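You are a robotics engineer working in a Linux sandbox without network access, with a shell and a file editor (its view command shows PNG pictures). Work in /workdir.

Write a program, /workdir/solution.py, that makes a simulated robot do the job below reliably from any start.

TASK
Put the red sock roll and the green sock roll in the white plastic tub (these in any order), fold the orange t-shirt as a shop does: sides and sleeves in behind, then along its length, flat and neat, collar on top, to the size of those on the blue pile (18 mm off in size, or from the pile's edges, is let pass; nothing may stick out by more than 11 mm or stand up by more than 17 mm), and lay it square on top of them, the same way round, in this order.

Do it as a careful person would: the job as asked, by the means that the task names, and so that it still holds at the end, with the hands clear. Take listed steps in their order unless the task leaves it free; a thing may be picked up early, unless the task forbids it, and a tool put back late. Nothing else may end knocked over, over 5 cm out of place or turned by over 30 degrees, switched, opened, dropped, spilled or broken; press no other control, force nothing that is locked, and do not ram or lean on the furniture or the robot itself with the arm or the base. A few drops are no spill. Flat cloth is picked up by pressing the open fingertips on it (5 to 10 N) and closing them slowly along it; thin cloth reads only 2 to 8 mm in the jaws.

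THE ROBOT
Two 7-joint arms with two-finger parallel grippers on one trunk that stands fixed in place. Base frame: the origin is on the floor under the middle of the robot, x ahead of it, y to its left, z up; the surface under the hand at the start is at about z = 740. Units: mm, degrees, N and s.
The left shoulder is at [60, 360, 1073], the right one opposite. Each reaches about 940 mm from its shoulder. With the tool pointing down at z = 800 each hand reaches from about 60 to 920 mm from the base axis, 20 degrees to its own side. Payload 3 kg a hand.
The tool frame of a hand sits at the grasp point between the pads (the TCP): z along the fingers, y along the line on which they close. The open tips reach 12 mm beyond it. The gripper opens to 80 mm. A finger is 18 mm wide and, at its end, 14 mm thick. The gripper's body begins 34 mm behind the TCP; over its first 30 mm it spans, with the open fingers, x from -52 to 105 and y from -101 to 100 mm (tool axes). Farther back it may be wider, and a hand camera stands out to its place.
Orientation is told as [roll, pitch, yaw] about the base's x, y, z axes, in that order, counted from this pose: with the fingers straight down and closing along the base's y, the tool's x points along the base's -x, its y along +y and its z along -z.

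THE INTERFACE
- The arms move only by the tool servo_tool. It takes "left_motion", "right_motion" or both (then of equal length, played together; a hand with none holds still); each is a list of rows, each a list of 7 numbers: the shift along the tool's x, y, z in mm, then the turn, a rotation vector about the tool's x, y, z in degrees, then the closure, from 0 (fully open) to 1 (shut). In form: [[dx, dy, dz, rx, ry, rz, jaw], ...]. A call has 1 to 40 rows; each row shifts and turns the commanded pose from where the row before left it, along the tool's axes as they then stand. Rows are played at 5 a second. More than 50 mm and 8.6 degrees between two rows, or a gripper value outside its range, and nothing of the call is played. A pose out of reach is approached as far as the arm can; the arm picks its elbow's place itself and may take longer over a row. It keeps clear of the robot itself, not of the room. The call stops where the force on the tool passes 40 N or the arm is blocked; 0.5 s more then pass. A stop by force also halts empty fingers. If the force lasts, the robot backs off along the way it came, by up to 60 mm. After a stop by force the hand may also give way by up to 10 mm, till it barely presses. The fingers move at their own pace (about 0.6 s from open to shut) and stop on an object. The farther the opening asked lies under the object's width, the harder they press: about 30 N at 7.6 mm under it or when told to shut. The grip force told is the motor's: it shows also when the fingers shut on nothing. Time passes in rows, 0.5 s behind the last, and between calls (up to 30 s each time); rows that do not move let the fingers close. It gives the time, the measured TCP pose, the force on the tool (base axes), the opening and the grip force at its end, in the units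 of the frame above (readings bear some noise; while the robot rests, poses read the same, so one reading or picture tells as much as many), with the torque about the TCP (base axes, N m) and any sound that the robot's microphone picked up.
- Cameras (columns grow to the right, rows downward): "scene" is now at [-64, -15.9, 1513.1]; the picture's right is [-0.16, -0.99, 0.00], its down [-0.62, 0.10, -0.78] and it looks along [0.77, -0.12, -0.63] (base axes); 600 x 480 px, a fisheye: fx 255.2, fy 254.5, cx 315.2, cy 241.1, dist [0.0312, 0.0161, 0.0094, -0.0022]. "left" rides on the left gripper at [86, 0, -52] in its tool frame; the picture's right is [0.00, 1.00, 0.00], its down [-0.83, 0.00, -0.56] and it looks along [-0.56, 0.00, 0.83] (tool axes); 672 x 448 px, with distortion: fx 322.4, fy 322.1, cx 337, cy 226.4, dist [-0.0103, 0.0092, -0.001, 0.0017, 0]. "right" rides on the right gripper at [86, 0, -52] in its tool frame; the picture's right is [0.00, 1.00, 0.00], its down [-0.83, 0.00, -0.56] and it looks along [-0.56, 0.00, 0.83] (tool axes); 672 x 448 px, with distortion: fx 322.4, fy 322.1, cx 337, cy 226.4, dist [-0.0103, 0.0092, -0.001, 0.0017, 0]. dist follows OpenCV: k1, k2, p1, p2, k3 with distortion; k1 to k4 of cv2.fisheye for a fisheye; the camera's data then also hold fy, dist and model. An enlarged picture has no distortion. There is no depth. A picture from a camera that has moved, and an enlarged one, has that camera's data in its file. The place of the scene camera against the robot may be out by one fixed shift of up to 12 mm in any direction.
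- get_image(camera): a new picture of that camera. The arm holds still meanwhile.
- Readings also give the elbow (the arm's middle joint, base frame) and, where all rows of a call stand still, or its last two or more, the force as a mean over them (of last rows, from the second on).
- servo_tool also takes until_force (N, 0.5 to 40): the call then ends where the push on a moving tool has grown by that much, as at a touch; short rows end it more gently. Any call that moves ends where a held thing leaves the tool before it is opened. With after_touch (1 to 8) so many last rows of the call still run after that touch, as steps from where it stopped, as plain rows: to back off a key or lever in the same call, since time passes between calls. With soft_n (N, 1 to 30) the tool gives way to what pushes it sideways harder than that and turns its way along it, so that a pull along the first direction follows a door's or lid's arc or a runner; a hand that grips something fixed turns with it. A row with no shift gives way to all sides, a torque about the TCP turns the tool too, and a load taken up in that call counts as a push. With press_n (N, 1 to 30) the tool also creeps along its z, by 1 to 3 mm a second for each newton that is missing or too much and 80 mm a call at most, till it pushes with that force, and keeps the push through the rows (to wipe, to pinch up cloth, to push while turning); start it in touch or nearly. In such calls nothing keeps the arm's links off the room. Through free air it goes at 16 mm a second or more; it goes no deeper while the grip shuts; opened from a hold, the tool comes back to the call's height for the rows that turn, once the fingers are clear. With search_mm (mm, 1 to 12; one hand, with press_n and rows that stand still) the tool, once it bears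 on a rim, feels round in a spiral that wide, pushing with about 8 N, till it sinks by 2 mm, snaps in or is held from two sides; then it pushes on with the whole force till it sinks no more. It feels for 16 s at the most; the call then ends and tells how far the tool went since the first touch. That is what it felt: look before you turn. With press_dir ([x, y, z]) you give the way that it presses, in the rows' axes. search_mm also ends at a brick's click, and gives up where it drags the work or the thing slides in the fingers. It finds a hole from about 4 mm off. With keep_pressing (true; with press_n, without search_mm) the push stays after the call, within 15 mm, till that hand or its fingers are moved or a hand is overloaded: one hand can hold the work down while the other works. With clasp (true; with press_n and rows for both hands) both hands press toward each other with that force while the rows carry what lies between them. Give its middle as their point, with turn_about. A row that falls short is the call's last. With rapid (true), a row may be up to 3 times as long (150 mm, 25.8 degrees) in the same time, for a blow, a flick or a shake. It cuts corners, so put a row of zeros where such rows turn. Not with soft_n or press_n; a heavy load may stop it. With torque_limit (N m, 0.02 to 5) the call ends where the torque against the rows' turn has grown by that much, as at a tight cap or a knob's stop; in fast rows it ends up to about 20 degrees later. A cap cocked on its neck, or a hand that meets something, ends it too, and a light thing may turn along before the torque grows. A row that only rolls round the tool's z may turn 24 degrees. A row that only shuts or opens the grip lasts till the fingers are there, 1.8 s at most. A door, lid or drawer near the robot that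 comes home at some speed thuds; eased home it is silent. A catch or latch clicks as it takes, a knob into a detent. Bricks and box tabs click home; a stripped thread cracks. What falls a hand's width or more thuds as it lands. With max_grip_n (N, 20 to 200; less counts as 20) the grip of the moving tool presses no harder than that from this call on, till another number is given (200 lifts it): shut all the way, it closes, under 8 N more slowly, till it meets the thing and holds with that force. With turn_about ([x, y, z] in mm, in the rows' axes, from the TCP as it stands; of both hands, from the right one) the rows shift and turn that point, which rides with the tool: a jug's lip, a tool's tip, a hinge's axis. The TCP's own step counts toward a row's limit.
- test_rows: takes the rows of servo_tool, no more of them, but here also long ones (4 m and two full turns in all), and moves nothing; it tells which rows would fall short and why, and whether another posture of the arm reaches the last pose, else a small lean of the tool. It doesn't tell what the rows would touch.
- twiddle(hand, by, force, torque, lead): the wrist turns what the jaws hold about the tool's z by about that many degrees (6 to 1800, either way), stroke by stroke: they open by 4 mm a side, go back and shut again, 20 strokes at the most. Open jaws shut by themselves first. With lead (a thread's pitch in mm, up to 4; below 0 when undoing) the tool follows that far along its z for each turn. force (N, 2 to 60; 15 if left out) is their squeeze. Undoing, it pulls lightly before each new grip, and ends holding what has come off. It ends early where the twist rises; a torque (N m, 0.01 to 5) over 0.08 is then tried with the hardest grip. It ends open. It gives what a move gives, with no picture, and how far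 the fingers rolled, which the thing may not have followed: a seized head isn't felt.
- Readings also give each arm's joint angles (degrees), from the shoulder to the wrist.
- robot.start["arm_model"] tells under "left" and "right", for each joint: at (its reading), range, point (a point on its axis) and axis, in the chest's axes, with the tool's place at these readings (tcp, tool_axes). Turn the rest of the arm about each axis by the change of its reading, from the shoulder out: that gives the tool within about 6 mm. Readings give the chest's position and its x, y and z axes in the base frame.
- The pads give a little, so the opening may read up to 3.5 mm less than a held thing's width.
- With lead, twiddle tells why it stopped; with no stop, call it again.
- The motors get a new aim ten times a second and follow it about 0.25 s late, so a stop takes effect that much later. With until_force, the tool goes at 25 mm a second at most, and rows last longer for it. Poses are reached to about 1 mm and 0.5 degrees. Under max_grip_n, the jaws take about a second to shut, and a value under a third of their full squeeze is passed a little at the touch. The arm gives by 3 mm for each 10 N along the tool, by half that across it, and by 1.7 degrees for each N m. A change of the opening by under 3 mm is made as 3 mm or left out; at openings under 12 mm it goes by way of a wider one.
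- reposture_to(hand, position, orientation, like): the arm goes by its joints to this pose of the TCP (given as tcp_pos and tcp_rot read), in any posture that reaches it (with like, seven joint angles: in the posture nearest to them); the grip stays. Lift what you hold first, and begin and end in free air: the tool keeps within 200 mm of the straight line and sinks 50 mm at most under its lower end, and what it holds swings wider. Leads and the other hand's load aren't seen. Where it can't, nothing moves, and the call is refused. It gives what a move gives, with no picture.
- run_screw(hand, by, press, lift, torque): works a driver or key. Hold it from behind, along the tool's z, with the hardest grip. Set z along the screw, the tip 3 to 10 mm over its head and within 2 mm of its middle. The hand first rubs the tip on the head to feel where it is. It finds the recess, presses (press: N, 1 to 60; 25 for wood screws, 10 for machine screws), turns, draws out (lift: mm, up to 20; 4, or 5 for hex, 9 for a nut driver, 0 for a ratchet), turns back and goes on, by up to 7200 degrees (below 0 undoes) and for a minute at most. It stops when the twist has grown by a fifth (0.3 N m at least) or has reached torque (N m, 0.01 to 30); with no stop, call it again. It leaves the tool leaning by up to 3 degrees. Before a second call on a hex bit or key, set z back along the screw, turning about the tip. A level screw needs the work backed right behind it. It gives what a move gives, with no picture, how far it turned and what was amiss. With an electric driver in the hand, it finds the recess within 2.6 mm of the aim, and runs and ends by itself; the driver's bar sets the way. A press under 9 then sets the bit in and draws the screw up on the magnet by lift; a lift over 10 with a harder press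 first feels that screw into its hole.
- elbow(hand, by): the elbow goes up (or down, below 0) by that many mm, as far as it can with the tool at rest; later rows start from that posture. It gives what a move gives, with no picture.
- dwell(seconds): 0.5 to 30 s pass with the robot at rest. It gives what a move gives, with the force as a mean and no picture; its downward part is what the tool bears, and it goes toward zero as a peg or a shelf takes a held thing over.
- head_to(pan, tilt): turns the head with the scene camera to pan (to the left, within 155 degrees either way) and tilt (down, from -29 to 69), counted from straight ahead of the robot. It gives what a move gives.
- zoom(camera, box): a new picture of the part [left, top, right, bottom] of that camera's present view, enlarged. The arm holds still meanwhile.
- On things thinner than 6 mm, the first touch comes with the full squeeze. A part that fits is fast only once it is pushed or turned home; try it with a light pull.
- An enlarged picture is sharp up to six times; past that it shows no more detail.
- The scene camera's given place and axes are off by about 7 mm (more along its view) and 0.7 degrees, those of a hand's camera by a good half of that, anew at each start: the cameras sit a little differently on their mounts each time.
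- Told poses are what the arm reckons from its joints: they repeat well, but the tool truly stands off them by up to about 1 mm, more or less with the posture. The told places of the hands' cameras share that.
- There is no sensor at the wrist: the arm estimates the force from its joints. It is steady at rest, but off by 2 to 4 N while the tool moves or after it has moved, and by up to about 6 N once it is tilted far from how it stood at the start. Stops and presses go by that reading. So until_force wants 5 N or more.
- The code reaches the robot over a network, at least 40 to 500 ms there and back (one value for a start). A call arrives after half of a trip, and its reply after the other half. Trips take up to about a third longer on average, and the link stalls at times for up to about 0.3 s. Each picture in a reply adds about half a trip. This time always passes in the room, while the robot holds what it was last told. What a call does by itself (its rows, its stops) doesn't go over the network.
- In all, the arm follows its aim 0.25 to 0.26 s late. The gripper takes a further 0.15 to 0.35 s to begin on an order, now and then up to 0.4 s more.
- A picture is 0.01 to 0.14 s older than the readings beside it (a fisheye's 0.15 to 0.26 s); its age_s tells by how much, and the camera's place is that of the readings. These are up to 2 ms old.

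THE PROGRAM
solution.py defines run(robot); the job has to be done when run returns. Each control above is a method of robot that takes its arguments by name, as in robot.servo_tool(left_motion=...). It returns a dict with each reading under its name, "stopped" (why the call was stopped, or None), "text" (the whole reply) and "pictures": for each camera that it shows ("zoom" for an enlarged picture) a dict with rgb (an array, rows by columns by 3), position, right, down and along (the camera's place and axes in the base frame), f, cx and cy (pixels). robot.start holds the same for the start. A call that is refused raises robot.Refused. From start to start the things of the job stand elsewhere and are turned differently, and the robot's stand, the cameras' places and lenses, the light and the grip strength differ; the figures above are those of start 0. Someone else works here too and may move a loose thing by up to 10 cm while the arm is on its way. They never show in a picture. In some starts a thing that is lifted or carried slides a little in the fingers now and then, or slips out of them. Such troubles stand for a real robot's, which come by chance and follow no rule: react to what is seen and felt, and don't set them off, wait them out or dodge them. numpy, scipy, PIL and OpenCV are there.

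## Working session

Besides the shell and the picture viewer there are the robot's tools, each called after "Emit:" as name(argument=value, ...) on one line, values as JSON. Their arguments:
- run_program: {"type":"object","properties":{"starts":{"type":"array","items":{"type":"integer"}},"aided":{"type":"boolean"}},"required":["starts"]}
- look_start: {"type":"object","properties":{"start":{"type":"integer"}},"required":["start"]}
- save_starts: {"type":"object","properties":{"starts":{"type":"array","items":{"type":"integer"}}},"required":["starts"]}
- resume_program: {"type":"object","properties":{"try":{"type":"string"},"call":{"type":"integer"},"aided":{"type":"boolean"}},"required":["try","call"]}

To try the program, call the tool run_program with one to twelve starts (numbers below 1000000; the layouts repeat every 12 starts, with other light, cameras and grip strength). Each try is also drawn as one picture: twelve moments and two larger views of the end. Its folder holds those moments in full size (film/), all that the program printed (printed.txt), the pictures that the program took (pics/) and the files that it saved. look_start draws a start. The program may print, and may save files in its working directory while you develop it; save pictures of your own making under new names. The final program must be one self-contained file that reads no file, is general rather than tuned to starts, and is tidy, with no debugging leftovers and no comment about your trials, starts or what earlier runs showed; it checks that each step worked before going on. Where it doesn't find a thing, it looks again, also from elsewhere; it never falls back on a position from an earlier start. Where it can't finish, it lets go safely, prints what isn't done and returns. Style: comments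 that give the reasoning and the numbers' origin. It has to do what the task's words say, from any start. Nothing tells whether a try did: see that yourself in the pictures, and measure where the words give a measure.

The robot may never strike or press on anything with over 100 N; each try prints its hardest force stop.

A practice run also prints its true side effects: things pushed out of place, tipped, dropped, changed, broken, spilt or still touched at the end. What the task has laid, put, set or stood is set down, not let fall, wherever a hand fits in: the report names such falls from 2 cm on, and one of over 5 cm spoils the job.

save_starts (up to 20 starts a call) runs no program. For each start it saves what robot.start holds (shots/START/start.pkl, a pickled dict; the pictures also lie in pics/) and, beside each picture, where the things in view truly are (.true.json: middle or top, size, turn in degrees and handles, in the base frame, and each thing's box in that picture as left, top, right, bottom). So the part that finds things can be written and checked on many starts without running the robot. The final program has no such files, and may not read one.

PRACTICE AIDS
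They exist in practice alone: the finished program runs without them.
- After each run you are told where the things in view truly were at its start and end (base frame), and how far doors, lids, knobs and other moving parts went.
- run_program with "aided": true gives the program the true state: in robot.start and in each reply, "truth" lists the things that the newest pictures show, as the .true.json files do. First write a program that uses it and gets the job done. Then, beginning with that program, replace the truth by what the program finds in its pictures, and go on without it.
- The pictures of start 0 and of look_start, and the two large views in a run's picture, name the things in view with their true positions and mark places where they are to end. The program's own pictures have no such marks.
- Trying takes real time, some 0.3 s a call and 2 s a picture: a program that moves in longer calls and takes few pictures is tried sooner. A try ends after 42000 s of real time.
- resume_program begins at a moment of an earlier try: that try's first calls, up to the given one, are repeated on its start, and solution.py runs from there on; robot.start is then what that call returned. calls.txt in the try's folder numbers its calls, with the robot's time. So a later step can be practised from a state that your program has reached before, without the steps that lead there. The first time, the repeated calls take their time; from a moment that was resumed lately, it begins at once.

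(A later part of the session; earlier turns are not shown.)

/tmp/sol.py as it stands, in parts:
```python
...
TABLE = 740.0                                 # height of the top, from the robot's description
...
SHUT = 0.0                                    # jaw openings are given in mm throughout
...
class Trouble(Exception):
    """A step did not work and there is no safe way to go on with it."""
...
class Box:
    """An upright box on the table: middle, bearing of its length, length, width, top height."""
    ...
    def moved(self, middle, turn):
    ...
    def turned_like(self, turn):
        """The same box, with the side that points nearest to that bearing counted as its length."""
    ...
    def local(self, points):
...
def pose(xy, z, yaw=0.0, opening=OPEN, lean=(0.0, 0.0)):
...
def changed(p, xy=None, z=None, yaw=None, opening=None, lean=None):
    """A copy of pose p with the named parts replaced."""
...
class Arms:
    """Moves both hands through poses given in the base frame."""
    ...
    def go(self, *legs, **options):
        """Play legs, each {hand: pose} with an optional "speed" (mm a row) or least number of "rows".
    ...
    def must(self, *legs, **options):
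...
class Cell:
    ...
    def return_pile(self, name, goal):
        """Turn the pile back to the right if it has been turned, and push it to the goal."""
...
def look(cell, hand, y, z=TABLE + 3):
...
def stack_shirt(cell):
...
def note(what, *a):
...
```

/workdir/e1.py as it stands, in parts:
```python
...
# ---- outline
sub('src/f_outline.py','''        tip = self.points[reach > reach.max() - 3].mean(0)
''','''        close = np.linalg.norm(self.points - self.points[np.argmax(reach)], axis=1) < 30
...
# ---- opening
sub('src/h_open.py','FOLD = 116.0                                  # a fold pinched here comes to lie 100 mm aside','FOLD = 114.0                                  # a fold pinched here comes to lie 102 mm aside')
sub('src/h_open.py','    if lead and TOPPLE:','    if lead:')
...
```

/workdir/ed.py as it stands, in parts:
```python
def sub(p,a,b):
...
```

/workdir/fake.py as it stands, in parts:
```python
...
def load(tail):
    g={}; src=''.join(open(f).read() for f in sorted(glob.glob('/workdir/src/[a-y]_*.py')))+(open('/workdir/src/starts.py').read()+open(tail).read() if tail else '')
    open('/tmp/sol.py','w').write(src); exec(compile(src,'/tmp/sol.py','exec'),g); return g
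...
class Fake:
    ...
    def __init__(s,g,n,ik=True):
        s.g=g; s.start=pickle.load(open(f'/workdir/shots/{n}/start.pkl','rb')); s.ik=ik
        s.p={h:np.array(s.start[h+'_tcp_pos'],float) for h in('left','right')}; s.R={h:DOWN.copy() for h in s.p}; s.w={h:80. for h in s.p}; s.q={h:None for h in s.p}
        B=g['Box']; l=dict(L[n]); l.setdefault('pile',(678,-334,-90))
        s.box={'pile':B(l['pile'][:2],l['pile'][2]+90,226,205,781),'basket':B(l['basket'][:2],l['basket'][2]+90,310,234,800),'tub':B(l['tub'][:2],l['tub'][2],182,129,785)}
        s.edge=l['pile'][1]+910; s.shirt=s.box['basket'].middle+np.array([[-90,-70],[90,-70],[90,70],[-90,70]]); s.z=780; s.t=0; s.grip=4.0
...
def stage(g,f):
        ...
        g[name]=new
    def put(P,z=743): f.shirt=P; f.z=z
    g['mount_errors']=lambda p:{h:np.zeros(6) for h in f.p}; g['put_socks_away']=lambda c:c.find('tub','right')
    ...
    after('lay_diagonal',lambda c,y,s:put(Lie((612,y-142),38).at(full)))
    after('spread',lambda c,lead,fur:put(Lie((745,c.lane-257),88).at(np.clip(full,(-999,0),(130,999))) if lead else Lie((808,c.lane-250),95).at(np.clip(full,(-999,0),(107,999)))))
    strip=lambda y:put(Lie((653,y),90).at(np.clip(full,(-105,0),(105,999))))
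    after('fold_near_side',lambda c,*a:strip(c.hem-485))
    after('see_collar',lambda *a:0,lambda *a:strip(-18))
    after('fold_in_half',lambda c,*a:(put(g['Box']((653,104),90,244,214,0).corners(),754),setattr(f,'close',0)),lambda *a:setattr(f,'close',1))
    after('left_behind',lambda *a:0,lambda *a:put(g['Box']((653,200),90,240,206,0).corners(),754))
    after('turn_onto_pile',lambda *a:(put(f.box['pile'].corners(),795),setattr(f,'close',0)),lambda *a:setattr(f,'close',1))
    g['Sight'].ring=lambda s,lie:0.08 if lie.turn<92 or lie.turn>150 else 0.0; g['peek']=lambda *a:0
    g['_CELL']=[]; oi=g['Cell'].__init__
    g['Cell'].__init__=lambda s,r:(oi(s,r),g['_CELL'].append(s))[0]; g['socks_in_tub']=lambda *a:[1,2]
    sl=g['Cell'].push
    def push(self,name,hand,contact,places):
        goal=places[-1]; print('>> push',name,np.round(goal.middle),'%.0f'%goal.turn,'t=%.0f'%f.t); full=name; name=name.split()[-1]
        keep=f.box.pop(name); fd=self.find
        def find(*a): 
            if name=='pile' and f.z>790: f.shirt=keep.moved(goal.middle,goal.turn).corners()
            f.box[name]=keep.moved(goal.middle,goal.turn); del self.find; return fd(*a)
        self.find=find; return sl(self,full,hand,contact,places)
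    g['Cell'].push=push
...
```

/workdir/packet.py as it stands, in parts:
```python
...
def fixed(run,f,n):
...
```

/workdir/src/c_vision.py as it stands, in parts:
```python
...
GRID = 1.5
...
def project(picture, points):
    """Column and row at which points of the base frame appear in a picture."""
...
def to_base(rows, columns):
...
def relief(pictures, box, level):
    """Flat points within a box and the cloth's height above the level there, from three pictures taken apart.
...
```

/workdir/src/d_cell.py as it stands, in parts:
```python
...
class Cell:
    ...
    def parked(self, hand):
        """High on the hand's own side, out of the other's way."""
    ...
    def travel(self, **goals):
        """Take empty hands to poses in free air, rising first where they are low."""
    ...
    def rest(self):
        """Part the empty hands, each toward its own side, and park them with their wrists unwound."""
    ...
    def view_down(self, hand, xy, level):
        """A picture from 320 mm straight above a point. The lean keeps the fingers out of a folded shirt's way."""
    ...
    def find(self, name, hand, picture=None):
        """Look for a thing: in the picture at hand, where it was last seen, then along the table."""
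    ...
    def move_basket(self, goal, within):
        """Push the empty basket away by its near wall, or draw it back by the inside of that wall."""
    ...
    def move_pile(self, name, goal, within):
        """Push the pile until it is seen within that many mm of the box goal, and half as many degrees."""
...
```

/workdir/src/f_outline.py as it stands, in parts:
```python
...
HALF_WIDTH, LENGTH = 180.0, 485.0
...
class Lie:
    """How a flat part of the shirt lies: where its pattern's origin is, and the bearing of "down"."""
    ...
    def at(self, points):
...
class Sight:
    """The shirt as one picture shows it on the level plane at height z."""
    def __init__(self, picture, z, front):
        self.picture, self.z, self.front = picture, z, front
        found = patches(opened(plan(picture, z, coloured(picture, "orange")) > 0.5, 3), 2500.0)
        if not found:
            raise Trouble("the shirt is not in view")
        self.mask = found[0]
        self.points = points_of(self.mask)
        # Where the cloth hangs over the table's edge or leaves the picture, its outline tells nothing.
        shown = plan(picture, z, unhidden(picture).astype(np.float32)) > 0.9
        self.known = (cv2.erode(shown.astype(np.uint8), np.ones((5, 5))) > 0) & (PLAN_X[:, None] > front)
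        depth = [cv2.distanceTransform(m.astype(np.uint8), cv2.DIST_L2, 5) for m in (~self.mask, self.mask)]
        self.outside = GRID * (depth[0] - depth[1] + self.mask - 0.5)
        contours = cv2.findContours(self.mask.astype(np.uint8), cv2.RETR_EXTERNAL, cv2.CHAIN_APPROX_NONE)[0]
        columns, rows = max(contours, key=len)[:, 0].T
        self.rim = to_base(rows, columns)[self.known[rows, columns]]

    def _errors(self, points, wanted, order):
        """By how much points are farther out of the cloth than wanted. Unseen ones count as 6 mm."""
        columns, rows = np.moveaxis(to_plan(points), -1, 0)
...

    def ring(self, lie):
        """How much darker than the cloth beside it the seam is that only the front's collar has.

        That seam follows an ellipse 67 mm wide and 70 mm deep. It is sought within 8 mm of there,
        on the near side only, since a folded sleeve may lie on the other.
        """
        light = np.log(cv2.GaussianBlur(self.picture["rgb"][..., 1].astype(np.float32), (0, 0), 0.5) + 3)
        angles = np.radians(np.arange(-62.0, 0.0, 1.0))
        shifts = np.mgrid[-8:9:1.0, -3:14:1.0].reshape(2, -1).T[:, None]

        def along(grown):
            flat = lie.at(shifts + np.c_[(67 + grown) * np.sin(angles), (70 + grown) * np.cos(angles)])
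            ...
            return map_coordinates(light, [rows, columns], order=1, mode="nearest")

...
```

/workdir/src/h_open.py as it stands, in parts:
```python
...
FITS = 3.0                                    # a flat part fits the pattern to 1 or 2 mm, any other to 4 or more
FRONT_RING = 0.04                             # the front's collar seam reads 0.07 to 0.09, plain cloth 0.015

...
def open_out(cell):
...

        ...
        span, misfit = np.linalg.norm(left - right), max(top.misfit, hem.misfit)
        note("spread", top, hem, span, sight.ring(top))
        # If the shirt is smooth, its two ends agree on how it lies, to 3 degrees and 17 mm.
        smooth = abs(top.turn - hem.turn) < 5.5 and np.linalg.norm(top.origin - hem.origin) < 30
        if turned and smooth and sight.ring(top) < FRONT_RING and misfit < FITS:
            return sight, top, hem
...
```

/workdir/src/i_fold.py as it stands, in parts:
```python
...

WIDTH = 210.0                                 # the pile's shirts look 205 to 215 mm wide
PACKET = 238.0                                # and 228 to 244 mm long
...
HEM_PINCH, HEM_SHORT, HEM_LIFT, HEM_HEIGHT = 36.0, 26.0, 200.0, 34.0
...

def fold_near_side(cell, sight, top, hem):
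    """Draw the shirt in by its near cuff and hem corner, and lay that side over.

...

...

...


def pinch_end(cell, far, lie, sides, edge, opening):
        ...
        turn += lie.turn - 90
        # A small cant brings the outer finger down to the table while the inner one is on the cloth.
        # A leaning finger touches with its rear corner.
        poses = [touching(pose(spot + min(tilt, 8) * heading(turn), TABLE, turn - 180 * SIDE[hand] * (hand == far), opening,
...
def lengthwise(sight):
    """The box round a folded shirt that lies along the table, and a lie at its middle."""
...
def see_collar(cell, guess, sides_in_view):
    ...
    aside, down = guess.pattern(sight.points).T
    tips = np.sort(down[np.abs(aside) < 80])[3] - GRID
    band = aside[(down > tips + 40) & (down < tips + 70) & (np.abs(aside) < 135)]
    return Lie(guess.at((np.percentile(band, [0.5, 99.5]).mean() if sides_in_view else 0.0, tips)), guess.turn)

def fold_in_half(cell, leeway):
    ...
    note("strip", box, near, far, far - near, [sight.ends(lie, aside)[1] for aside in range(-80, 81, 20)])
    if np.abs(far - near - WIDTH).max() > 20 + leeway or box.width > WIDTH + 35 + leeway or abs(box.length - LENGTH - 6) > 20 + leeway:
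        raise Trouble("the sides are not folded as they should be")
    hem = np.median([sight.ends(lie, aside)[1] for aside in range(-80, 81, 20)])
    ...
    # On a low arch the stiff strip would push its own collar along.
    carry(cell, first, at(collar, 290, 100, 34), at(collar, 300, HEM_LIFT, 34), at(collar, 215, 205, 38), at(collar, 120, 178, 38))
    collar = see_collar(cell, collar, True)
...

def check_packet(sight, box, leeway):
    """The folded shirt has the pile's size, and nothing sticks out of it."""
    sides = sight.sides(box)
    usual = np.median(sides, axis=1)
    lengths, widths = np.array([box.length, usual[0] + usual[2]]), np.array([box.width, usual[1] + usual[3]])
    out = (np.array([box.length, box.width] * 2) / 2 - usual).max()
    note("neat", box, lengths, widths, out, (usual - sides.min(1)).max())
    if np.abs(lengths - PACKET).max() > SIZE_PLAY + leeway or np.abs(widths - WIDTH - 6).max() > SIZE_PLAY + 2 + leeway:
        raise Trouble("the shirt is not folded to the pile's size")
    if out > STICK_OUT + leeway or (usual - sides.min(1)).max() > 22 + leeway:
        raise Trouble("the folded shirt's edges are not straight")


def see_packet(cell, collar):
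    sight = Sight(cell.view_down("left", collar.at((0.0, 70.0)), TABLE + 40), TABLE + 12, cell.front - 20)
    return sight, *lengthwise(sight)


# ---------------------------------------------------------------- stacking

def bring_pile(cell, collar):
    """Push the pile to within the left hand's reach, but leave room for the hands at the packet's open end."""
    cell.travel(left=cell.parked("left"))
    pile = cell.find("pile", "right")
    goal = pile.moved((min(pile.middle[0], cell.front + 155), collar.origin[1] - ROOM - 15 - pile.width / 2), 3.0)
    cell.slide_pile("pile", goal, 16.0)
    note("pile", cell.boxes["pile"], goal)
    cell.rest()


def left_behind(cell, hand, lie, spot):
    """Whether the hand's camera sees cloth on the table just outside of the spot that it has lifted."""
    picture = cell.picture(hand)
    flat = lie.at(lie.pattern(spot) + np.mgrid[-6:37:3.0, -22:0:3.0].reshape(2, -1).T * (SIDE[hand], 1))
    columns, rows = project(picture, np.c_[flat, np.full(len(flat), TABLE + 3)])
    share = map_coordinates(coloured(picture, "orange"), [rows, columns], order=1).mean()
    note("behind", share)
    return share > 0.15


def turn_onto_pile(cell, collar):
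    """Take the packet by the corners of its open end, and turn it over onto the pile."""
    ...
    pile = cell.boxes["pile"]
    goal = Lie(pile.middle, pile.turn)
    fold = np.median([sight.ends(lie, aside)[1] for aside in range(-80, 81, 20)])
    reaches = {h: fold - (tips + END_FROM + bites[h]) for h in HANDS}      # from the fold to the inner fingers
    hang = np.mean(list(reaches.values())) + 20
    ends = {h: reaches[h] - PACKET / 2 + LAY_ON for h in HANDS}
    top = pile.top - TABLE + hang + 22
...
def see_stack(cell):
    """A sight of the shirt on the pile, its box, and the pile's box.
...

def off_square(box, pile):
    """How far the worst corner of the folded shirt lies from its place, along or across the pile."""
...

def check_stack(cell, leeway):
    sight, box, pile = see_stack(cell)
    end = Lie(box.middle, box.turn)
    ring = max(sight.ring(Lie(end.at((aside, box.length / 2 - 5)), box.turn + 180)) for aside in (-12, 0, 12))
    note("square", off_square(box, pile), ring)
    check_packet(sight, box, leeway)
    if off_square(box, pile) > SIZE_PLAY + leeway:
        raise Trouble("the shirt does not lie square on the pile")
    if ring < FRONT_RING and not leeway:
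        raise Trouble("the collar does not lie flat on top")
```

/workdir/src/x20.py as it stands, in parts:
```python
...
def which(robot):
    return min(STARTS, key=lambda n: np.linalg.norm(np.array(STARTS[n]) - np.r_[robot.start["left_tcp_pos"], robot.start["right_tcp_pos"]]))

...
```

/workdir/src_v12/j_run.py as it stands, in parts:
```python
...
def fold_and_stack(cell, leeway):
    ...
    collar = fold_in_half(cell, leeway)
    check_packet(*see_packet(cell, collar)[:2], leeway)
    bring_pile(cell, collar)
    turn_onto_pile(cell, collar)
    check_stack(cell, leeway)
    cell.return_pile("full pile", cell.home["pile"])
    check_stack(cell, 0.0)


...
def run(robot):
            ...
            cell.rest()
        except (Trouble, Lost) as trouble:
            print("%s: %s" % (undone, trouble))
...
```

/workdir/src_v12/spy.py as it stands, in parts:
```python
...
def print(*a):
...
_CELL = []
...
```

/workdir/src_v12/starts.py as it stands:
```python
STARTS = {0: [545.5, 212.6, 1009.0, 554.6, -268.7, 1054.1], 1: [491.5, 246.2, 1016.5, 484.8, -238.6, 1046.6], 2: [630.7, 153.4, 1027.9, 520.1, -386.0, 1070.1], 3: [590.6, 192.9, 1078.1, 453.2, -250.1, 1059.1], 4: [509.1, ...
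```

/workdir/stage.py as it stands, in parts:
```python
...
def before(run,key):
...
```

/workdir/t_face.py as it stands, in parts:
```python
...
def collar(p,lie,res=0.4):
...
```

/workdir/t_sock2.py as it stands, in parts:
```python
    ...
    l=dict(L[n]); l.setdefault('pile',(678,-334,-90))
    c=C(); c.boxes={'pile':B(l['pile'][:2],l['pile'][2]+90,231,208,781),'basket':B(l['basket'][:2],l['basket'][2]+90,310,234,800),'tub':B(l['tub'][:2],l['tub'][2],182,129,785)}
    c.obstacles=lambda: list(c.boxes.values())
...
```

```bash
cd /workdir; cat > e2.py <<'E'
from ed import sub
# ---- outline: the collar seam as a free function, for both the orange and the blue shirts
s=open('src/f_outline.py').read()
s=s[:s.index('    def ring(self, lie):')].rstrip('\n')+'''


def collar_seam(picture, z, lie, side):
    """How much darker than the cloth beside it the seam is that only a front's collar has.

    That seam follows an ellipse 67 mm wide and 70 mm deep. It is sought within 8 mm of there,
    on one side (1 or -1) only, since a folded sleeve may lie on the other.
    """
    light = np.log(cv2.GaussianBlur(picture["rgb"][..., 1].astype(np.float32), (0, 0), 0.5) + 3)
    angles = side * np.radians(np.arange(1.0, 63.0))
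    shifts = np.mgrid[-8:9:1.0, -3:14:1.0].reshape(2, -1).T[:, None]

    def along(grown):
        flat = lie.at(shifts + np.c_[(67 + grown) * np.sin(angles), (70 + grown) * np.cos(angles)])
        columns, rows = project(picture, np.dstack([flat, np.full(flat.shape[:2], z)]))
        return map_coordinates(light, [rows, columns], order=1, mode="nearest")

    return np.clip((along(-4.0) + along(9.0)) / 2 - along(0.0), -0.1, 0.1).mean(1).max()


def collar_at(picture, z, box):
    """The collar's seam at the end of a folded shirt that its box points to."""
    end = Lie(box.middle, box.turn)
    return max(collar_seam(picture, z, Lie(end.at((aside, box.length / 2 - 5)), box.turn + 180), side)
               for aside in (-12, 0, 12) for side in (-1, 1))
'''
s=s.replace('''        self.rim = to_base(rows, columns)[self.known[rows, columns]]
''','''        self.rim = to_base(rows, columns)[self.known[rows, columns]]
        if len(self.rim) < 30:
            raise Trouble("the shirt is not on the table there")
''')
open('src/f_outline.py','w').write(s)
sub('src/h_open.py','''        note("spread", top, hem, span, sight.ring(top))
''','''        face_down = collar_seam(sight.picture, sight.z, top, -1) < FRONT_SEAM
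        note("spread", top, hem, span, collar_seam(sight.picture, sight.z, top, -1))
''')
sub('src/h_open.py','if turned and smooth and sight.ring(top) < FRONT_RING and misfit < FITS:','if turned and smooth and face_down and misfit < FITS:')
sub('src/h_open.py','FRONT_RING = 0.04 ','FRONT_SEAM = 0.04 ')

s=open('src/i_fold.py').read()
head=s[:s.index('WIDTH = 210.0')]
body=s[s.index('def fold_near_side'):s.index('def check_packet')]
s=head+'''WIDTH = PILE_SIZE[1] - 4                      # of the strip, which spreads a little when it is doubled
CREASES = WIDTH - 10                          # from fold to fold; their rounds add the rest
INSET = 18.0                                  # the near fold lies this far inside the table's edge
LOOP = 9.0                                    # cloth that goes into the round of a fold
SIDE_PINCH, SIDE_DEPTH = 30.0, 12.0           # an edge is pinched with one finger just outside of it
SIDE_HEIGHT, HEM_HEIGHT = 28.0, 34.0          # the tips let go this high, just clear of the layers below
HEM_PINCH = 36.0                              # wide enough for the hem and the side that is folded on it
HEM_SHORT = 26.0                              # the shoulders slope, so the hem stays this far from the collar's tips
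# The task lets 18 mm pass in size and 11 mm stick out. A picture measures a size to about 3 mm.
SIZE_PLAY, STICK_OUT = 16.0, 12.0

# From the arm model, for two hands one behind the other: the least distance at which the arms pass each
# other; by the hand that is the far one, its turn and the near one's turn and lean; postures with elbows out.
APART = 178.0
STANCE = {"left": (0.0, 0.0, 20.0), "right": (8.0, -6.0, 27.0)}
FAR_POSTURE, NEAR_POSTURE = [10, 40, 10, 88, -20, 40, -160], [0, 10, 0, 145, -25, -5, 25]
CANT = 3.0                                    # brings one finger down to the table while the other is on the cloth


'''+body+'''def check_packet(sight, box, leeway):
    """The folded shirt has the pile's size, and nothing sticks out of it."""
    sides = sight.sides(box)
    usual = np.median(sides, axis=1)
    out, notch = (np.array([box.length, box.width] * 2) / 2 - usual).max(), (usual - sides.min(1)).max()
    note("neat", box, usual[0] + usual[2], usual[1] + usual[3], out, notch)
    if np.abs(np.subtract((box.length, box.width), PILE_SIZE)).max() > SIZE_PLAY + leeway:
        raise Trouble("the shirt is not folded to the pile's size")
    # The neck is a notch of 18 mm, and the shoulders slope by more.
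    if out > STICK_OUT + leeway or notch > 26 + leeway:
        raise Trouble("the folded shirt's edges are not straight")


def see_packet(cell, collar):
    sight = Sight(cell.view_down("left", collar.at((0.0, 70.0)), TABLE + 40), TABLE + 12, cell.front - 20)
    return sight, *lengthwise(sight)


# ---------------------------------------------------------------- stacking

ROOM = 90.0                                   # between the pile and the packet's open end, for the hands
END_PINCH, END_FROM = 54.0, 17.0              # from a shoulder's edge to well onto the hem, to catch all layers
END_HEIGHT = 29.0                             # above the pile, just clear of the packet's lower half
# Let go, the packet settles some mm back and to the right, and a little turned to the left.
LAY_ON, LAY_LEFT, LAY_TURN = 5.0, 7.0, -1.5
PAT_FORCE = 20.0                              # lowers a bulge by 6 to 12 mm for good
STAND_UP = 17.0                               # from the task


def bring_pile(cell, collar):
    """Push the pile to within the left hand's reach, but leave room for the hands at the packet's open end."""
    cell.travel(left=cell.parked("left"))
    pile = cell.find("pile", "right")
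    goal = pile.moved((min(pile.middle[0], cell.front + 155), collar.origin[1] - ROOM - pile.width / 2), 3.0)
    cell.move_pile("pile", goal, 16.0)
    picture = cell.view_down("right", cell.boxes["pile"].middle, pile.top + 40)
    pile = cell.find("pile", "right", picture)
    ends = [collar_at(picture, pile.top, pile.moved(pile.middle, pile.turn + turn)) for turn in (0, 180)]
    note("pile", pile, goal, *ends)
    if ends[1] > ends[0]:
        print("The shirt will not lie the same way round: the pile's collars point toward the robot.")
    cell.rest()


'''+s[s.index('def left_behind'):s.index('def off_square')]+'''def check_stack(cell, leeway):
    """The folded shirt lies square on the pile, with its collar on top and at the far end."""
    sight, box, pile = see_stack(cell)
    check_packet(sight, box, leeway)
    beyond = sight.sides(pile).max(1) - np.tile(PILE_SIZE, 2) / 2
    note("square", beyond, box.turn - pile.turn, collar_at(sight.picture, sight.z, box))
    if np.abs(beyond).max() > SIZE_PLAY + leeway or abs(box.turn - pile.turn) > 7 + leeway / 2:
        raise Trouble("the shirt does not lie square on the pile")
    if collar_at(sight.picture, sight.z, box) < FRONT_SEAM and not leeway:
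        raise Trouble("the collar does not lie on top")


def pat(cell, spot):
    """Press the shut fingers straight down on a spot of the shirt on the pile. Any stroke would drag it."""
    arms, pile = cell.arms, cell.boxes["pile"]
    along, aside = np.clip(pile.local(spot), (-95, -80), (95, 80))        # nearer to its edge, it would be squeezed out
    above = pose(Lie(pile.middle, pile.turn).at((-aside, along)), pile.top + 80, pile.turn, SHUT)
    arms.must({"right": above}, {"right": changed(above, z=pile.top + 50), "speed": 30})
    arms.go({"right": changed(above, z=pile.top + 20), "speed": 14})
    arms.go({"right": arms.at("right"), "rows": 6}, press_n=PAT_FORCE)
    arms.must({"right": changed(above, z=pile.top + 45), "speed": 14}, {"right": above})


def pat_flat(cell, *limits):
    """Pat down what stands higher above the pile than each limit in turn. Well folded, the shirt is 22 mm thick."""
    pile = cell.boxes["pile"]
    top = Box(pile.middle, pile.turn, PILE_SIZE[0] - 24, PILE_SIZE[1] - 24, pile.top)
    for limit in (*limits, np.inf):
        # From these places the camera sees all of the shirt ahead of its fingers.
        pictures = [cell.view_down("right", pile.middle + shift, pile.top + 40) for shift in ((-110, -50), (-110, 50), (-65, 0))]
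        spots, heights = relief(pictures, top, pile.top)
        if len(spots) < top.length * top.width / 4:
            raise Trouble("the folded shirt has no even top")
        note("stereo", len(spots) / top.length / top.width, np.percentile(heights, [10, 50, 80, 95, 99.5, 100]), pile.local(spots[np.argmax(heights)]))
        if heights.max() <= limit:
            break
        for _ in range(4):
            if heights.max() > limit:
                near = np.linalg.norm(spots - spots[np.argmax(heights)], axis=1) < 55
                note("pat", heights.max(), pile.local(spots[near & (heights > heights.max() - 2)].mean(0)))
                pat(cell, spots[near & (heights > heights.max() - 2)].mean(0))
                heights[near] = 0.0
    if heights.max() - np.median(heights) > STAND_UP:
        raise Trouble("a part of the folded shirt stands up")
'''
s=s.replace("goal = Lie(pile.middle, pile.turn)\n    fold =","goal = Lie(pile.middle, pile.turn + LAY_TURN)\n    fold =").replace("PACKET / 2 + LAY_ON","PILE_SIZE[0] / 2 + LAY_ON")
s=s.replace("at(collar, 300, HEM_LIFT, 34)","at(collar, 300, 200, 34)")
s=s.replace("        # A small cant brings the outer finger down to the table while the inner one is on the cloth.\n","")
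s=s.replace('''    tips = np.sort(down[np.abs(aside) < 80])[3] - GRID
    band = aside[(down > tips + 40) & (down < tips + 70) & (np.abs(aside) < 135)]
''','''    tips = np.sort(np.where(np.abs(aside) < 80, down, np.inf))[3] - GRID
    band = aside[(down > tips + 40) & (down < tips + 70) & (np.abs(aside) < 135)]
    if abs(tips) > 150 or (sides_in_view and len(band) < 100):
        raise Trouble("the collar is out of sight")
''')
open('src/i_fold.py','w').write(s)

sub('src/j_run.py','''    check_packet(*see_packet(cell, collar)[:2], leeway)
    bring_pile(cell, collar)
    turn_onto_pile(cell, collar)
    check_stack(cell, leeway)
    cell.return_pile("full pile", cell.home["pile"])
    check_stack(cell, 0.0)
''','''    check_packet(*see_packet(cell, collar)[:2], leeway + 12)      # the collar still stands out past the hem
    bring_pile(cell, collar)
    turn_onto_pile(cell, collar)
    check_stack(cell, leeway + 4)                                 # patting moves the edges a little
    pat_flat(cell, 28.0, 30.0, 33.0)
    check_stack(cell, 0.0)
    cell.move_pile("full pile", cell.home["pile"], 30.0)
    pat_flat(cell, 35.0)
    check_stack(cell, 3.0)                                        # the hidden pile's place is now less sure
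''')
sub('src/j_run.py','''        cell.return_pile("full pile", cell.home["pile"])
    for name''','''        cell.move_pile("full pile", cell.home["pile"], 30.0)
    for name''')
E
python3 e2.py; cat > t_col.py <<'E'
from packet import *
for s in range(12,24):
    run='runs/025_start%d'%s
    for n,c,t,f in before(run,'pile ['):
        p=fixed(run,f,n); b=g['find_box'](p,'pile')
        if b is None: continue
        b=b.turned_like(0.0)
        print(s,'blue',[round(float(g['collar_at'](p,b.top,b.moved(b.middle,b.turn+q))),3) for q in (0,180)],end=' ')
    st=[json.loads(l) for l in open(run+'/state.jsonl')]
    for n,c,t,f in before(run,'stacked ['):
        p=fixed(run,f,n)
        try: sight=g['Sight'](p,795,0.0)
        except Exception: continue
        pile=g['Box'](*[x for x in st if x['n']<=n][-1]['boxes']['pile'])
        box=g['box_round'](sight.points,781).turned_like(pile.turn)
        if box.length<200: continue
        sides=sight.sides(box); us=np.median(sides,1)
        print('\n    %.3f'%g['collar_at'](p,795,box),np.round(sight.sides(pile).max(1)-np.tile(g['PILE_SIZE'],2)/2),'%.1f %.0fx%.0f out %.0f notch %.0f'%(box.turn-pile.turn,box.length,box.width,(np.array([box.length,box.width]*2)/2-us).max(),(us-sides.min(1)).max()),end='')
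    print()
E
python3 t_col.py; grep -h "^collar" runs/025*/log.txt | head -30
```

```text
12 blue [0.1, 0.019] 
    0.082 [ 3. -4. -5.  1.] 1.1 239x211 out 2 notch 15
    0.090 [ 3. -4. -5.  2.] 1.3 238x212 out 2 notch 16
    0.092 [ 3. -2. -2. -1.] 0.6 242x211 out 3 notch 15
    0.093 [ 4. -3. -2. -1.] 0.6 243x210 out 2 notch 14
13 blue [0.099, 0.031] 
    0.098 [ 6. -2. -2. 11.] 3.7 241x214 out 5 notch 7
    0.098 [ 6. -1. -2. 11.] 3.7 242x214 out 5 notch 8
14 blue [0.099, 0.017] 
    0.100 [ 1. -9.  2.  3.] 1.9 243x205 out 2 notch 9
    0.099 [ 1. -9.  2.  3.] 1.8 243x205 out 3 notch 9
    0.100 [ 1. -7.  2.  1.] 1.6 244x205 out 2 notch 8
    0.019 [  1. -14.  31.  -3.] 0.6 276x198 out 8 notch 11
    0.022 [19. -8. 14. -8.] -0.1 273x197 out 5 notch 13
    0.019 [18. -8. 15. -9.] 0.1 273x197 out 4 notch 15
15 blue [0.1, 0.012] 
    0.100 [-3. -2.  6. 13.] 3.1 244x217 out 6 notch 11
    0.100 [-2. -2.  5. 13.] 3.1 245x217 out 6 notch 9
    0.100 [-1. -1.  5.  9.] 2.2 246x218 out 6 notch 8
    0.100 [3. 0. 3. 9.] 1.5 247x220 out 7 notch 5
16 blue [0.1, 0.012] 
    0.099 [ 9. -5. -9. 11.] 1.5 239x218 out 4 notch 5
    0.099 [ 10.  -5. -10.  11.] 1.9 239x218 out 4 notch 6
17 blue [0.1, 0.015] 
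    0.097 [ 6. -0. -2.  7.] 2.7 243x212 out 2 notch 15
    0.098 [ 5. -2. -2.  8.] 2.9 243x212 out 2 notch 15
    0.098 [ 5. -5.  3.  8.] 3.0 247x211 out 3 notch 12
    0.035 [ 6. -6. 22. -1.] 0.9 269x206 out 9 notch 6
    0.048 [13. -2. 15. -6.] 1.5 270x206 out 10 notch 13
    0.045 [13. -2. 16. -5.] 0.3 270x207 out 11 notch 11
18 blue [0.1, 0.017] 
    0.100 [  5.  -2. -10.  -2.] -0.1 235x210 out 4 notch 13
    0.100 [ 5. -3. -9. -2.] 0.3 238x208 out 4 notch 14
    0.100 [ 5. -0. -6. -4.] -1.2 239x210 out 5 notch 13
    0.100 [ 6. -0. -7. -4.] -1.2 239x210 out 3 notch 13
19 blue [0.1, 0.016] 
    0.100 [ 6. -3. -3.  4.] 2.1 242x211 out 2 notch 15
    0.100 [ 5. -3. -2.  5.] 1.8 242x212 out 2 notch 15
20 blue [0.1, 0.022] 
    0.036 [-7. -9. 30. 25.] -1.0 262x231 out 28 notch 117
    0.043 [ -7. -10.  29.  25.] -0.8 261x230 out 25 notch 116
    0.045 [ -6. -10.  30.  23.] -1.9 261x230 out 31 notch 119
21 blue [0.099, 0.017] 
    0.082 [12. -1. -8.  4.] -1.7 243x217 out 11 notch 9
    0.082 [12. -1. -8.  4.] -1.1 243x216 out 10 notch 9
    0.014 [ 48.  13. -74.   4.] 32.9 205x215 out 28 notch 76
    0.020 [ 52.  13. -82.   3.] 32.0 203x215 out 28 notch 72
22 blue [0.1, 0.025] 
    0.099 [ 5. -1. -4.  2.] -2.5 238x213 out 3 notch 10
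    0.099 [ 4. -1. -4.  2.] -3.3 237x214 out 3 notch 9
    0.100 [ 6. -0. -6.  1.] -2.8 240x213 out 3 notch 9
    0.095 [ 6.  1.  1. -4.] 0.2 248x211 out 4 notch 17
    0.094 [ 2. -1.  4. -2.] 0.1 247x211 out 4 notch 16
    0.097 [ 2. -1.  6. -2.] 0.5 249x211 out 4 notch 17

collar [[638.5  -7.5] 90.0 m0.0]
collar [[638.5  -7.5] 90.0 m0.0]
collar [[649.  -10.5] 90.0 m0.0]
collar [[649.  -13.5] 90.0 m0.0]
collar [[661.8 -10.5] 90.0 m0.0]
collar [[661.8 -10.5] 90.0 m0.0]
collar [[634.  -3.] 90.0 m0.0]
collar [[634.  -3.] 90.0 m0.0]
collar [[658. -18.] 90.0 m0.0]
collar [[658.  -16.5] 90.0 m0.0]
collar [[667.  -13.5] 90.0 m0.0]
collar [[667.  -13.5] 90.0 m0.0]
collar [[665.5 -13.5] 90.0 m0.0]
collar [[665.5 -13.5] 90.0 m0.0]
collar [[657.2  -9. ] 90.0 m0.0]
collar [[657.2 -10.5] 90.0 m0.0]
collar [[665.5 -13.5] 90.0 m0.0]
collar [[665.5 -15. ] 90.0 m0.0]
collar [[661.  -10.5] 90.0 m0.0]
collar [[661. -12.] 90.0 m0.0]
collar [[663.2 -16.5] 90.0 m0.0]
collar [[663.2 -16.5] 90.0 m0.0]
```

```bash
cd /workdir; cat > e3.py <<'E'
from ed import sub
import pickle, numpy as np
sub('src/i_fold.py','''    if np.abs(far - near - WIDTH).max() > 20 + leeway or box.width > WIDTH + 35 + leeway or abs(box.length - LENGTH - 6) > 20 + leeway:
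''','''    if (far - near).min() < WIDTH - 30 - leeway or box.width > WIDTH + 30 + leeway or abs(box.length - LENGTH) > 22 + leeway:
''')
S={}
for n in range(24,36):
    s=pickle.load(open('shots/%d/start.pkl'%n,'rb')); S[n]=[float(v) for v in (*s['left_tcp_pos'],*s['right_tcp_pos'])]
open('src/starts.py','w').write('STARTS = %r\n'%S); print(S)
sub('fake.py',"def push(self,name,hand,contact,places):\n        goal=places[-1]; print","def push(self,name,hand,contact,goal):\n        print")
sub('fake.py',"return sl(self,full,hand,contact,places)","return sl(self,full,hand,contact,goal)")
sub('fake.py',"g['Sight'].ring=lambda s,lie:0.08 if lie.turn<92 or lie.turn>150 else 0.0;","g['collar_seam']=lambda p,z,lie,side:0.08 if lie.turn<92 or 150<lie.turn<250 else 0.0; g['relief']=relief;")
sub('fake.py',"    def put(P,z=743)","""    def relief(p,box,level):
        a,b=np.mgrid[-box.length/2:box.length/2,-box.width/2:box.width/2]; P=box.middle+a.ravel()[:,None]*g['heading'](box.turn)+b.ravel()[:,None]*g['across'](g['heading'](box.turn))
        f.k=getattr(f,'k',0)+1
        return P,22+(14 if f.k==1 else 0)*np.abs(a*b).ravel()/1e4
    def put(P,z=743)""")
sub('fake.py',"226,205,781","231,208,781")
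E
python3 e3.py; cat > src/x21.py <<'E'

import time as _t
def note(what, *a):
    print(what, *[("[%s %.1f m%.1f]" % (x.origin, x.turn, x.misfit)) if isinstance(x, Lie) else "[%s %.1f %.0fx%.0f]" % (x.middle, x.turn, x.length, x.width) if isinstance(x, Box) else str(np.round(np.array(x, float), 3 if np.size(x) == 1 else 0).tolist()) for x in a])

def which(robot):
    for n, p in STARTS.items():
        if np.linalg.norm(np.array(p) - np.r_[robot.start["left_tcp_pos"], robot.start["right_tcp_pos"]]) < 2: return n

class Cutoff(BaseException): pass
FORCE, CUTOFF, _T0 = None, 1e9, _t.time()
_real_run, _go = run, Arms.go
def _go2(self, *a, **k):
    if _t.time() - _T0 > CUTOFF: raise Cutoff()
    return _go(self, *a, **k)
Arms.go = _go2
def _forced(name):
    old = globals()[name]
    def new(cell, *a):
        global FORCE, PEEK
        if FORCE == name:
            FORCE = None; PEEK = True
            if name == "pat_flat": old(cell, *a)
            if name == "fold_in_half": note("strip", lengthwise(look(cell, "left", cell.hem - 150, TABLE + 8))[0])
            raise Trouble("FORCED at " + name)
        return old(cell, *a)
    globals()[name] = new
for _name in ("fold_in_half", "bring_pile", "pat_flat"): _forced(_name)
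_near = fold_near_side
def fold_near_side(cell, *a):
    global PEEK
    PEEK = False
    return _near(cell, *a)
_let_go = let_go
def let_go(cell):
    global PEEK
    PEEK = True; print("let_go")
    return _let_go(cell)

def run(robot):
    global FORCE, CUTOFF, PEEK
    n = which(robot)
    FORCE = {24: "fold_in_half", 25: "bring_pile", 26: "pat_flat", 28: "fold_in_half", 31: "bring_pile", 32: "pat_flat", 33: "pat_flat"}.get(n)
    again = n and not FORCE
    if n: CUTOFF = 16500
    print("variant", n, FORCE)
    try:
        _real_run(robot)
        print("DONE")
        if again:
            cell = _CELL[-1]; basket = cell.boxes["basket"]; PEEK = True
            cell.move_basket(basket.moved((905 + basket.length / 2, max(basket.middle[1], 240.0)), 0.0), 25.0)
            stack_shirt(cell); print("DONE AGAIN")
    except Cutoff:
        print("CUTOFF")
    except (Trouble, Lost) as t:
        print("FAILED", t)
E
python3 fake.py src/x21.py 2 6 2>&1 | grep -v "^    " | cut -c1-170
```

```text
{24: [526.1, 197.3, 1065.5, 587.4, -239.8, 1087.0], 25: [620.2, 259.4, 1079.1, 618.3, -219.8, 1066.9], 26: [580.3, 160.1, 1065.9, 309.9, -697.5, 1008.0], 27: [490.2, 197.6, 1022.4, 597.4, -257.2, 1006.0], 28: [650.5, 228.8, 1063.1, 578.4, -285.2, 1036.9], 29: [637.6, 265.0, 1101.0, 587.9, -219.8, 1093.9], 30: [586.4, 365.8, 1063.0, 541.5, -127.5, 1034.3], 31: [448.1, 259.1, 1024.7, 541.2, -256.4, 1049.3], 32: [554.1, 239.0, 1020.0, 640.6, -197.7, 1020.6], 33: [531.1, 180.0, 1042.5, 469.8, -232.9, 1107.8], 34: [479.0, 236.2, 1049.5, 582.5, -160.9, 1042.4], 35: [524.2, 132.5, 1049.1, 543.7, -393.9, 1005.3]}
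===== 2
variant None None
>> push basket [1062.  240.] 0 t=51
>> take_end t=81
diagonal 520.0
>> lay_diagonal t=105
sleeve [[610.7 -81.6] 37.8 m0.5] [545.0, 196.0]
>> spread t=120
span 427.0
spread [[ 745.8 -195.5] 88.1 m0.4] [[ 743.8 -193.7] 87.9 m0.4] 429.111 0.08
>> spread t=146
span 427.0
spread [[ 808.2 -188.7] 95.0 m0.4] [[ 807.7 -186.4] 95.1 m0.4] 429.184 0.0
>> fold_near_side t=160
far fold [108.0, 60.0] [108.0, 462.0] [[ 910.9 -119.6] 95.1 m0.0] 140.556 61.27 [550.0, -81.0]
>> fold_in_half t=174
strip [[653.5  49.5] 90.0 481x211] [-105.0, -105.0] [102.0, 102.0] [207.0, 207.0] [239.0, 239.0, 239.0, 239.0, 239.0, 239.0, 239.0, 239.0, 239.0]
>> see_collar t=194
collar [[653.5 -18. ] 90.0 m0.0]
>> see_collar t=196
collar [[653.5 -18. ] 90.0 m0.0]
neat [[653.5 104.2] 90.0 249x218] 249.0 216.0 1.5 1.5
>> push pile [ 684. -215.] 3 t=217
pile [[ 684.5 -214.7] 3.0 237x214] [[ 684.  -214.7] 3.0 237x213] 0.08 0.0
>> turn_onto_pile t=246
packet [[653.5 104.2] 90.0 249x218] [-108.0, -108.0] [107.0, 108.0] [215.0, 216.0] [[-123.0, 123.0], [-124.0, 123.0], [-124.0, 123.0], [-123.0, 124.0], [-124.0, 123.0]] [
>> left_behind t=264
behind 0.0
>> left_behind t=264
behind 0.0
laying 123.0 -122.25 194.25 58.75 58.75
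stacked [[ 684.4 -214.6] 3.0 235x212] [[ 684.5 -214.7] 3.0 237x214] 0.0
neat [[ 684.4 -214.6] 3.0 235x212] 233.276 210.755 1.175 0.917
square [-3.0, -1.0, -3.0, -1.0] -0.021 0.08
stereo 1.0 [22.0, 25.0, 28.0, 32.0, 35.0, 36.0] [-109.0, -95.0]
pat 36.43 [-103.0, -91.0]
pat 36.298 [102.0, -91.0]
pat 36.279 [-103.0, 90.0]
pat 36.147 [102.0, 90.0]
stereo 1.0 [22.0, 22.0, 22.0, 22.0, 22.0, 22.0] [-109.0, -95.0]
stacked [[ 684.4 -214.6] 3.0 235x212] [[ 684.5 -214.7] 3.0 237x214] 0.0
neat [[ 684.4 -214.6] 3.0 235x212] 233.276 210.755 1.175 0.917
square [-3.0, -1.0, -3.0, -1.0] -0.021 0.08
>> push full pile [ 684. -526.] -7 t=328
stereo 1.0 [22.0, 22.0, 22.0, 22.0, 22.0, 22.0] [-109.0, -95.0]
stacked [[ 684.5 -526.1] -7.0 235x212] [[ 685.8 -525.8] -7.0 237x214] 0.0
neat [[ 684.5 -526.1] -7.0 235x212] 234.069 210.885 0.82 0.577
square [-4.0, -2.0, -2.0, -1.0] 0.0 0.08
>> push basket [708. 198.] 2 t=360
DONE
t=403
===== 6
variant None None
>> push basket [1062.  466.] 0 t=52
>> push pile [ 691. -425.] 1 t=74
>> take_end t=105
diagonal 520.0
>> lay_diagonal t=129
sleeve [[610.7 -81.6] 37.8 m0.5] [545.0, 196.0]
>> spread t=144
span 427.0
spread [[745.4 -69.9] 88.0 m0.5] [[743.9 -68.1] 87.9 m0.4] 428.932 0.08
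>> spread t=170
span 427.0
spread [[807.9 -63.1] 94.9 m0.4] [[807. -61.] 95.0 m0.4] 428.994 0.0
>> fold_near_side t=185
far fold [108.0, 60.0] [108.0, 463.0] [[910.9   5.9] 95.1 m0.0] 140.476 61.137 [550.0, 44.0]
>> fold_in_half t=200
strip [[653.5  76.5] 90.0 481x211] [-105.0, -105.0] [102.0, 102.0] [207.0, 207.0] [241.0, 241.0, 241.0, 241.0, 241.0, 241.0, 241.0, 241.0, 241.0]
>> see_collar t=220
collar [[653.5 -18. ] 90.0 m0.0]
>> see_collar t=222
collar [[653.5 -18. ] 90.0 m0.0]
neat [[653.5 104.2] 90.0 249x218] 249.0 216.0 1.5 1.5
>> push pile [ 686. -216.] 3 t=243
pile [[ 686.  -215.6] 3.1 238x214] [[ 685.5 -215.5] 3.0 237x215] 0.08 0.0
>> turn_onto_pile t=270
packet [[653.5 104.2] 90.0 249x218] [-108.0, -108.0] [107.0, 108.0] [215.0, 216.0] [[-123.0, 123.0], [-124.0, 123.0], [-124.0, 123.0], [-123.0, 124.0], [-124.0, 123.0]] [
>> left_behind t=288
behind 0.0
>> left_behind t=288
behind 0.0
laying 123.0 -122.25 194.25 58.75 58.75
stacked [[ 685.9 -215.4] 3.0 235x212] [[ 686.  -215.6] 3.1 238x214] 0.0
neat [[ 685.9 -215.4] 3.0 235x212] 233.031 210.806 1.395 1.188
square [-3.0, -1.0, -3.0, -1.0] -0.133 0.08
stereo 1.0 [22.0, 25.0, 28.0, 32.0, 35.0, 36.0] [-109.0, -95.0]
pat 36.43 [-103.0, -91.0]
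pat 36.298 [102.0, -91.0]
pat 36.279 [-103.0, 90.0]
pat 36.147 [102.0, 90.0]
stereo 1.0 [22.0, 22.0, 22.0, 22.0, 22.0, 22.0] [-109.0, -95.0]
stacked [[ 685.9 -215.4] 3.0 235x212] [[ 686.  -215.6] 3.1 238x214] 0.0
neat [[ 685.9 -215.4] 3.0 235x212] 233.031 210.806 1.395 1.188
square [-3.0, -1.0, -3.0, -1.0] -0.133 0.08
stereo 1.0 [22.0, 22.0, 22.0, 22.0, 22.0, 22.0] [-109.0, -95.0]
stacked [[ 685.9 -215.4] 3.0 235x212] [[ 686.  -215.6] 3.1 238x214] 0.0
neat [[ 685.9 -215.4] 3.0 235x212] 233.031 210.806 1.395 1.188
square [-3.0, -1.0, -3.0, -1.0] -0.133 0.08
>> push basket [713. 466.] -3 t=366
DONE
t=407
```

```bash
cd /workdir; python3 - <<'E'
from ed import sub
sub('src/j_run.py','except (Trouble, Lost) as trouble:','except (Trouble, Lost, robot.Refused) as trouble:')
E
./build.sh src/starts.py src/x21.py && cp -r src src_v13
```

```text
(no output)
```

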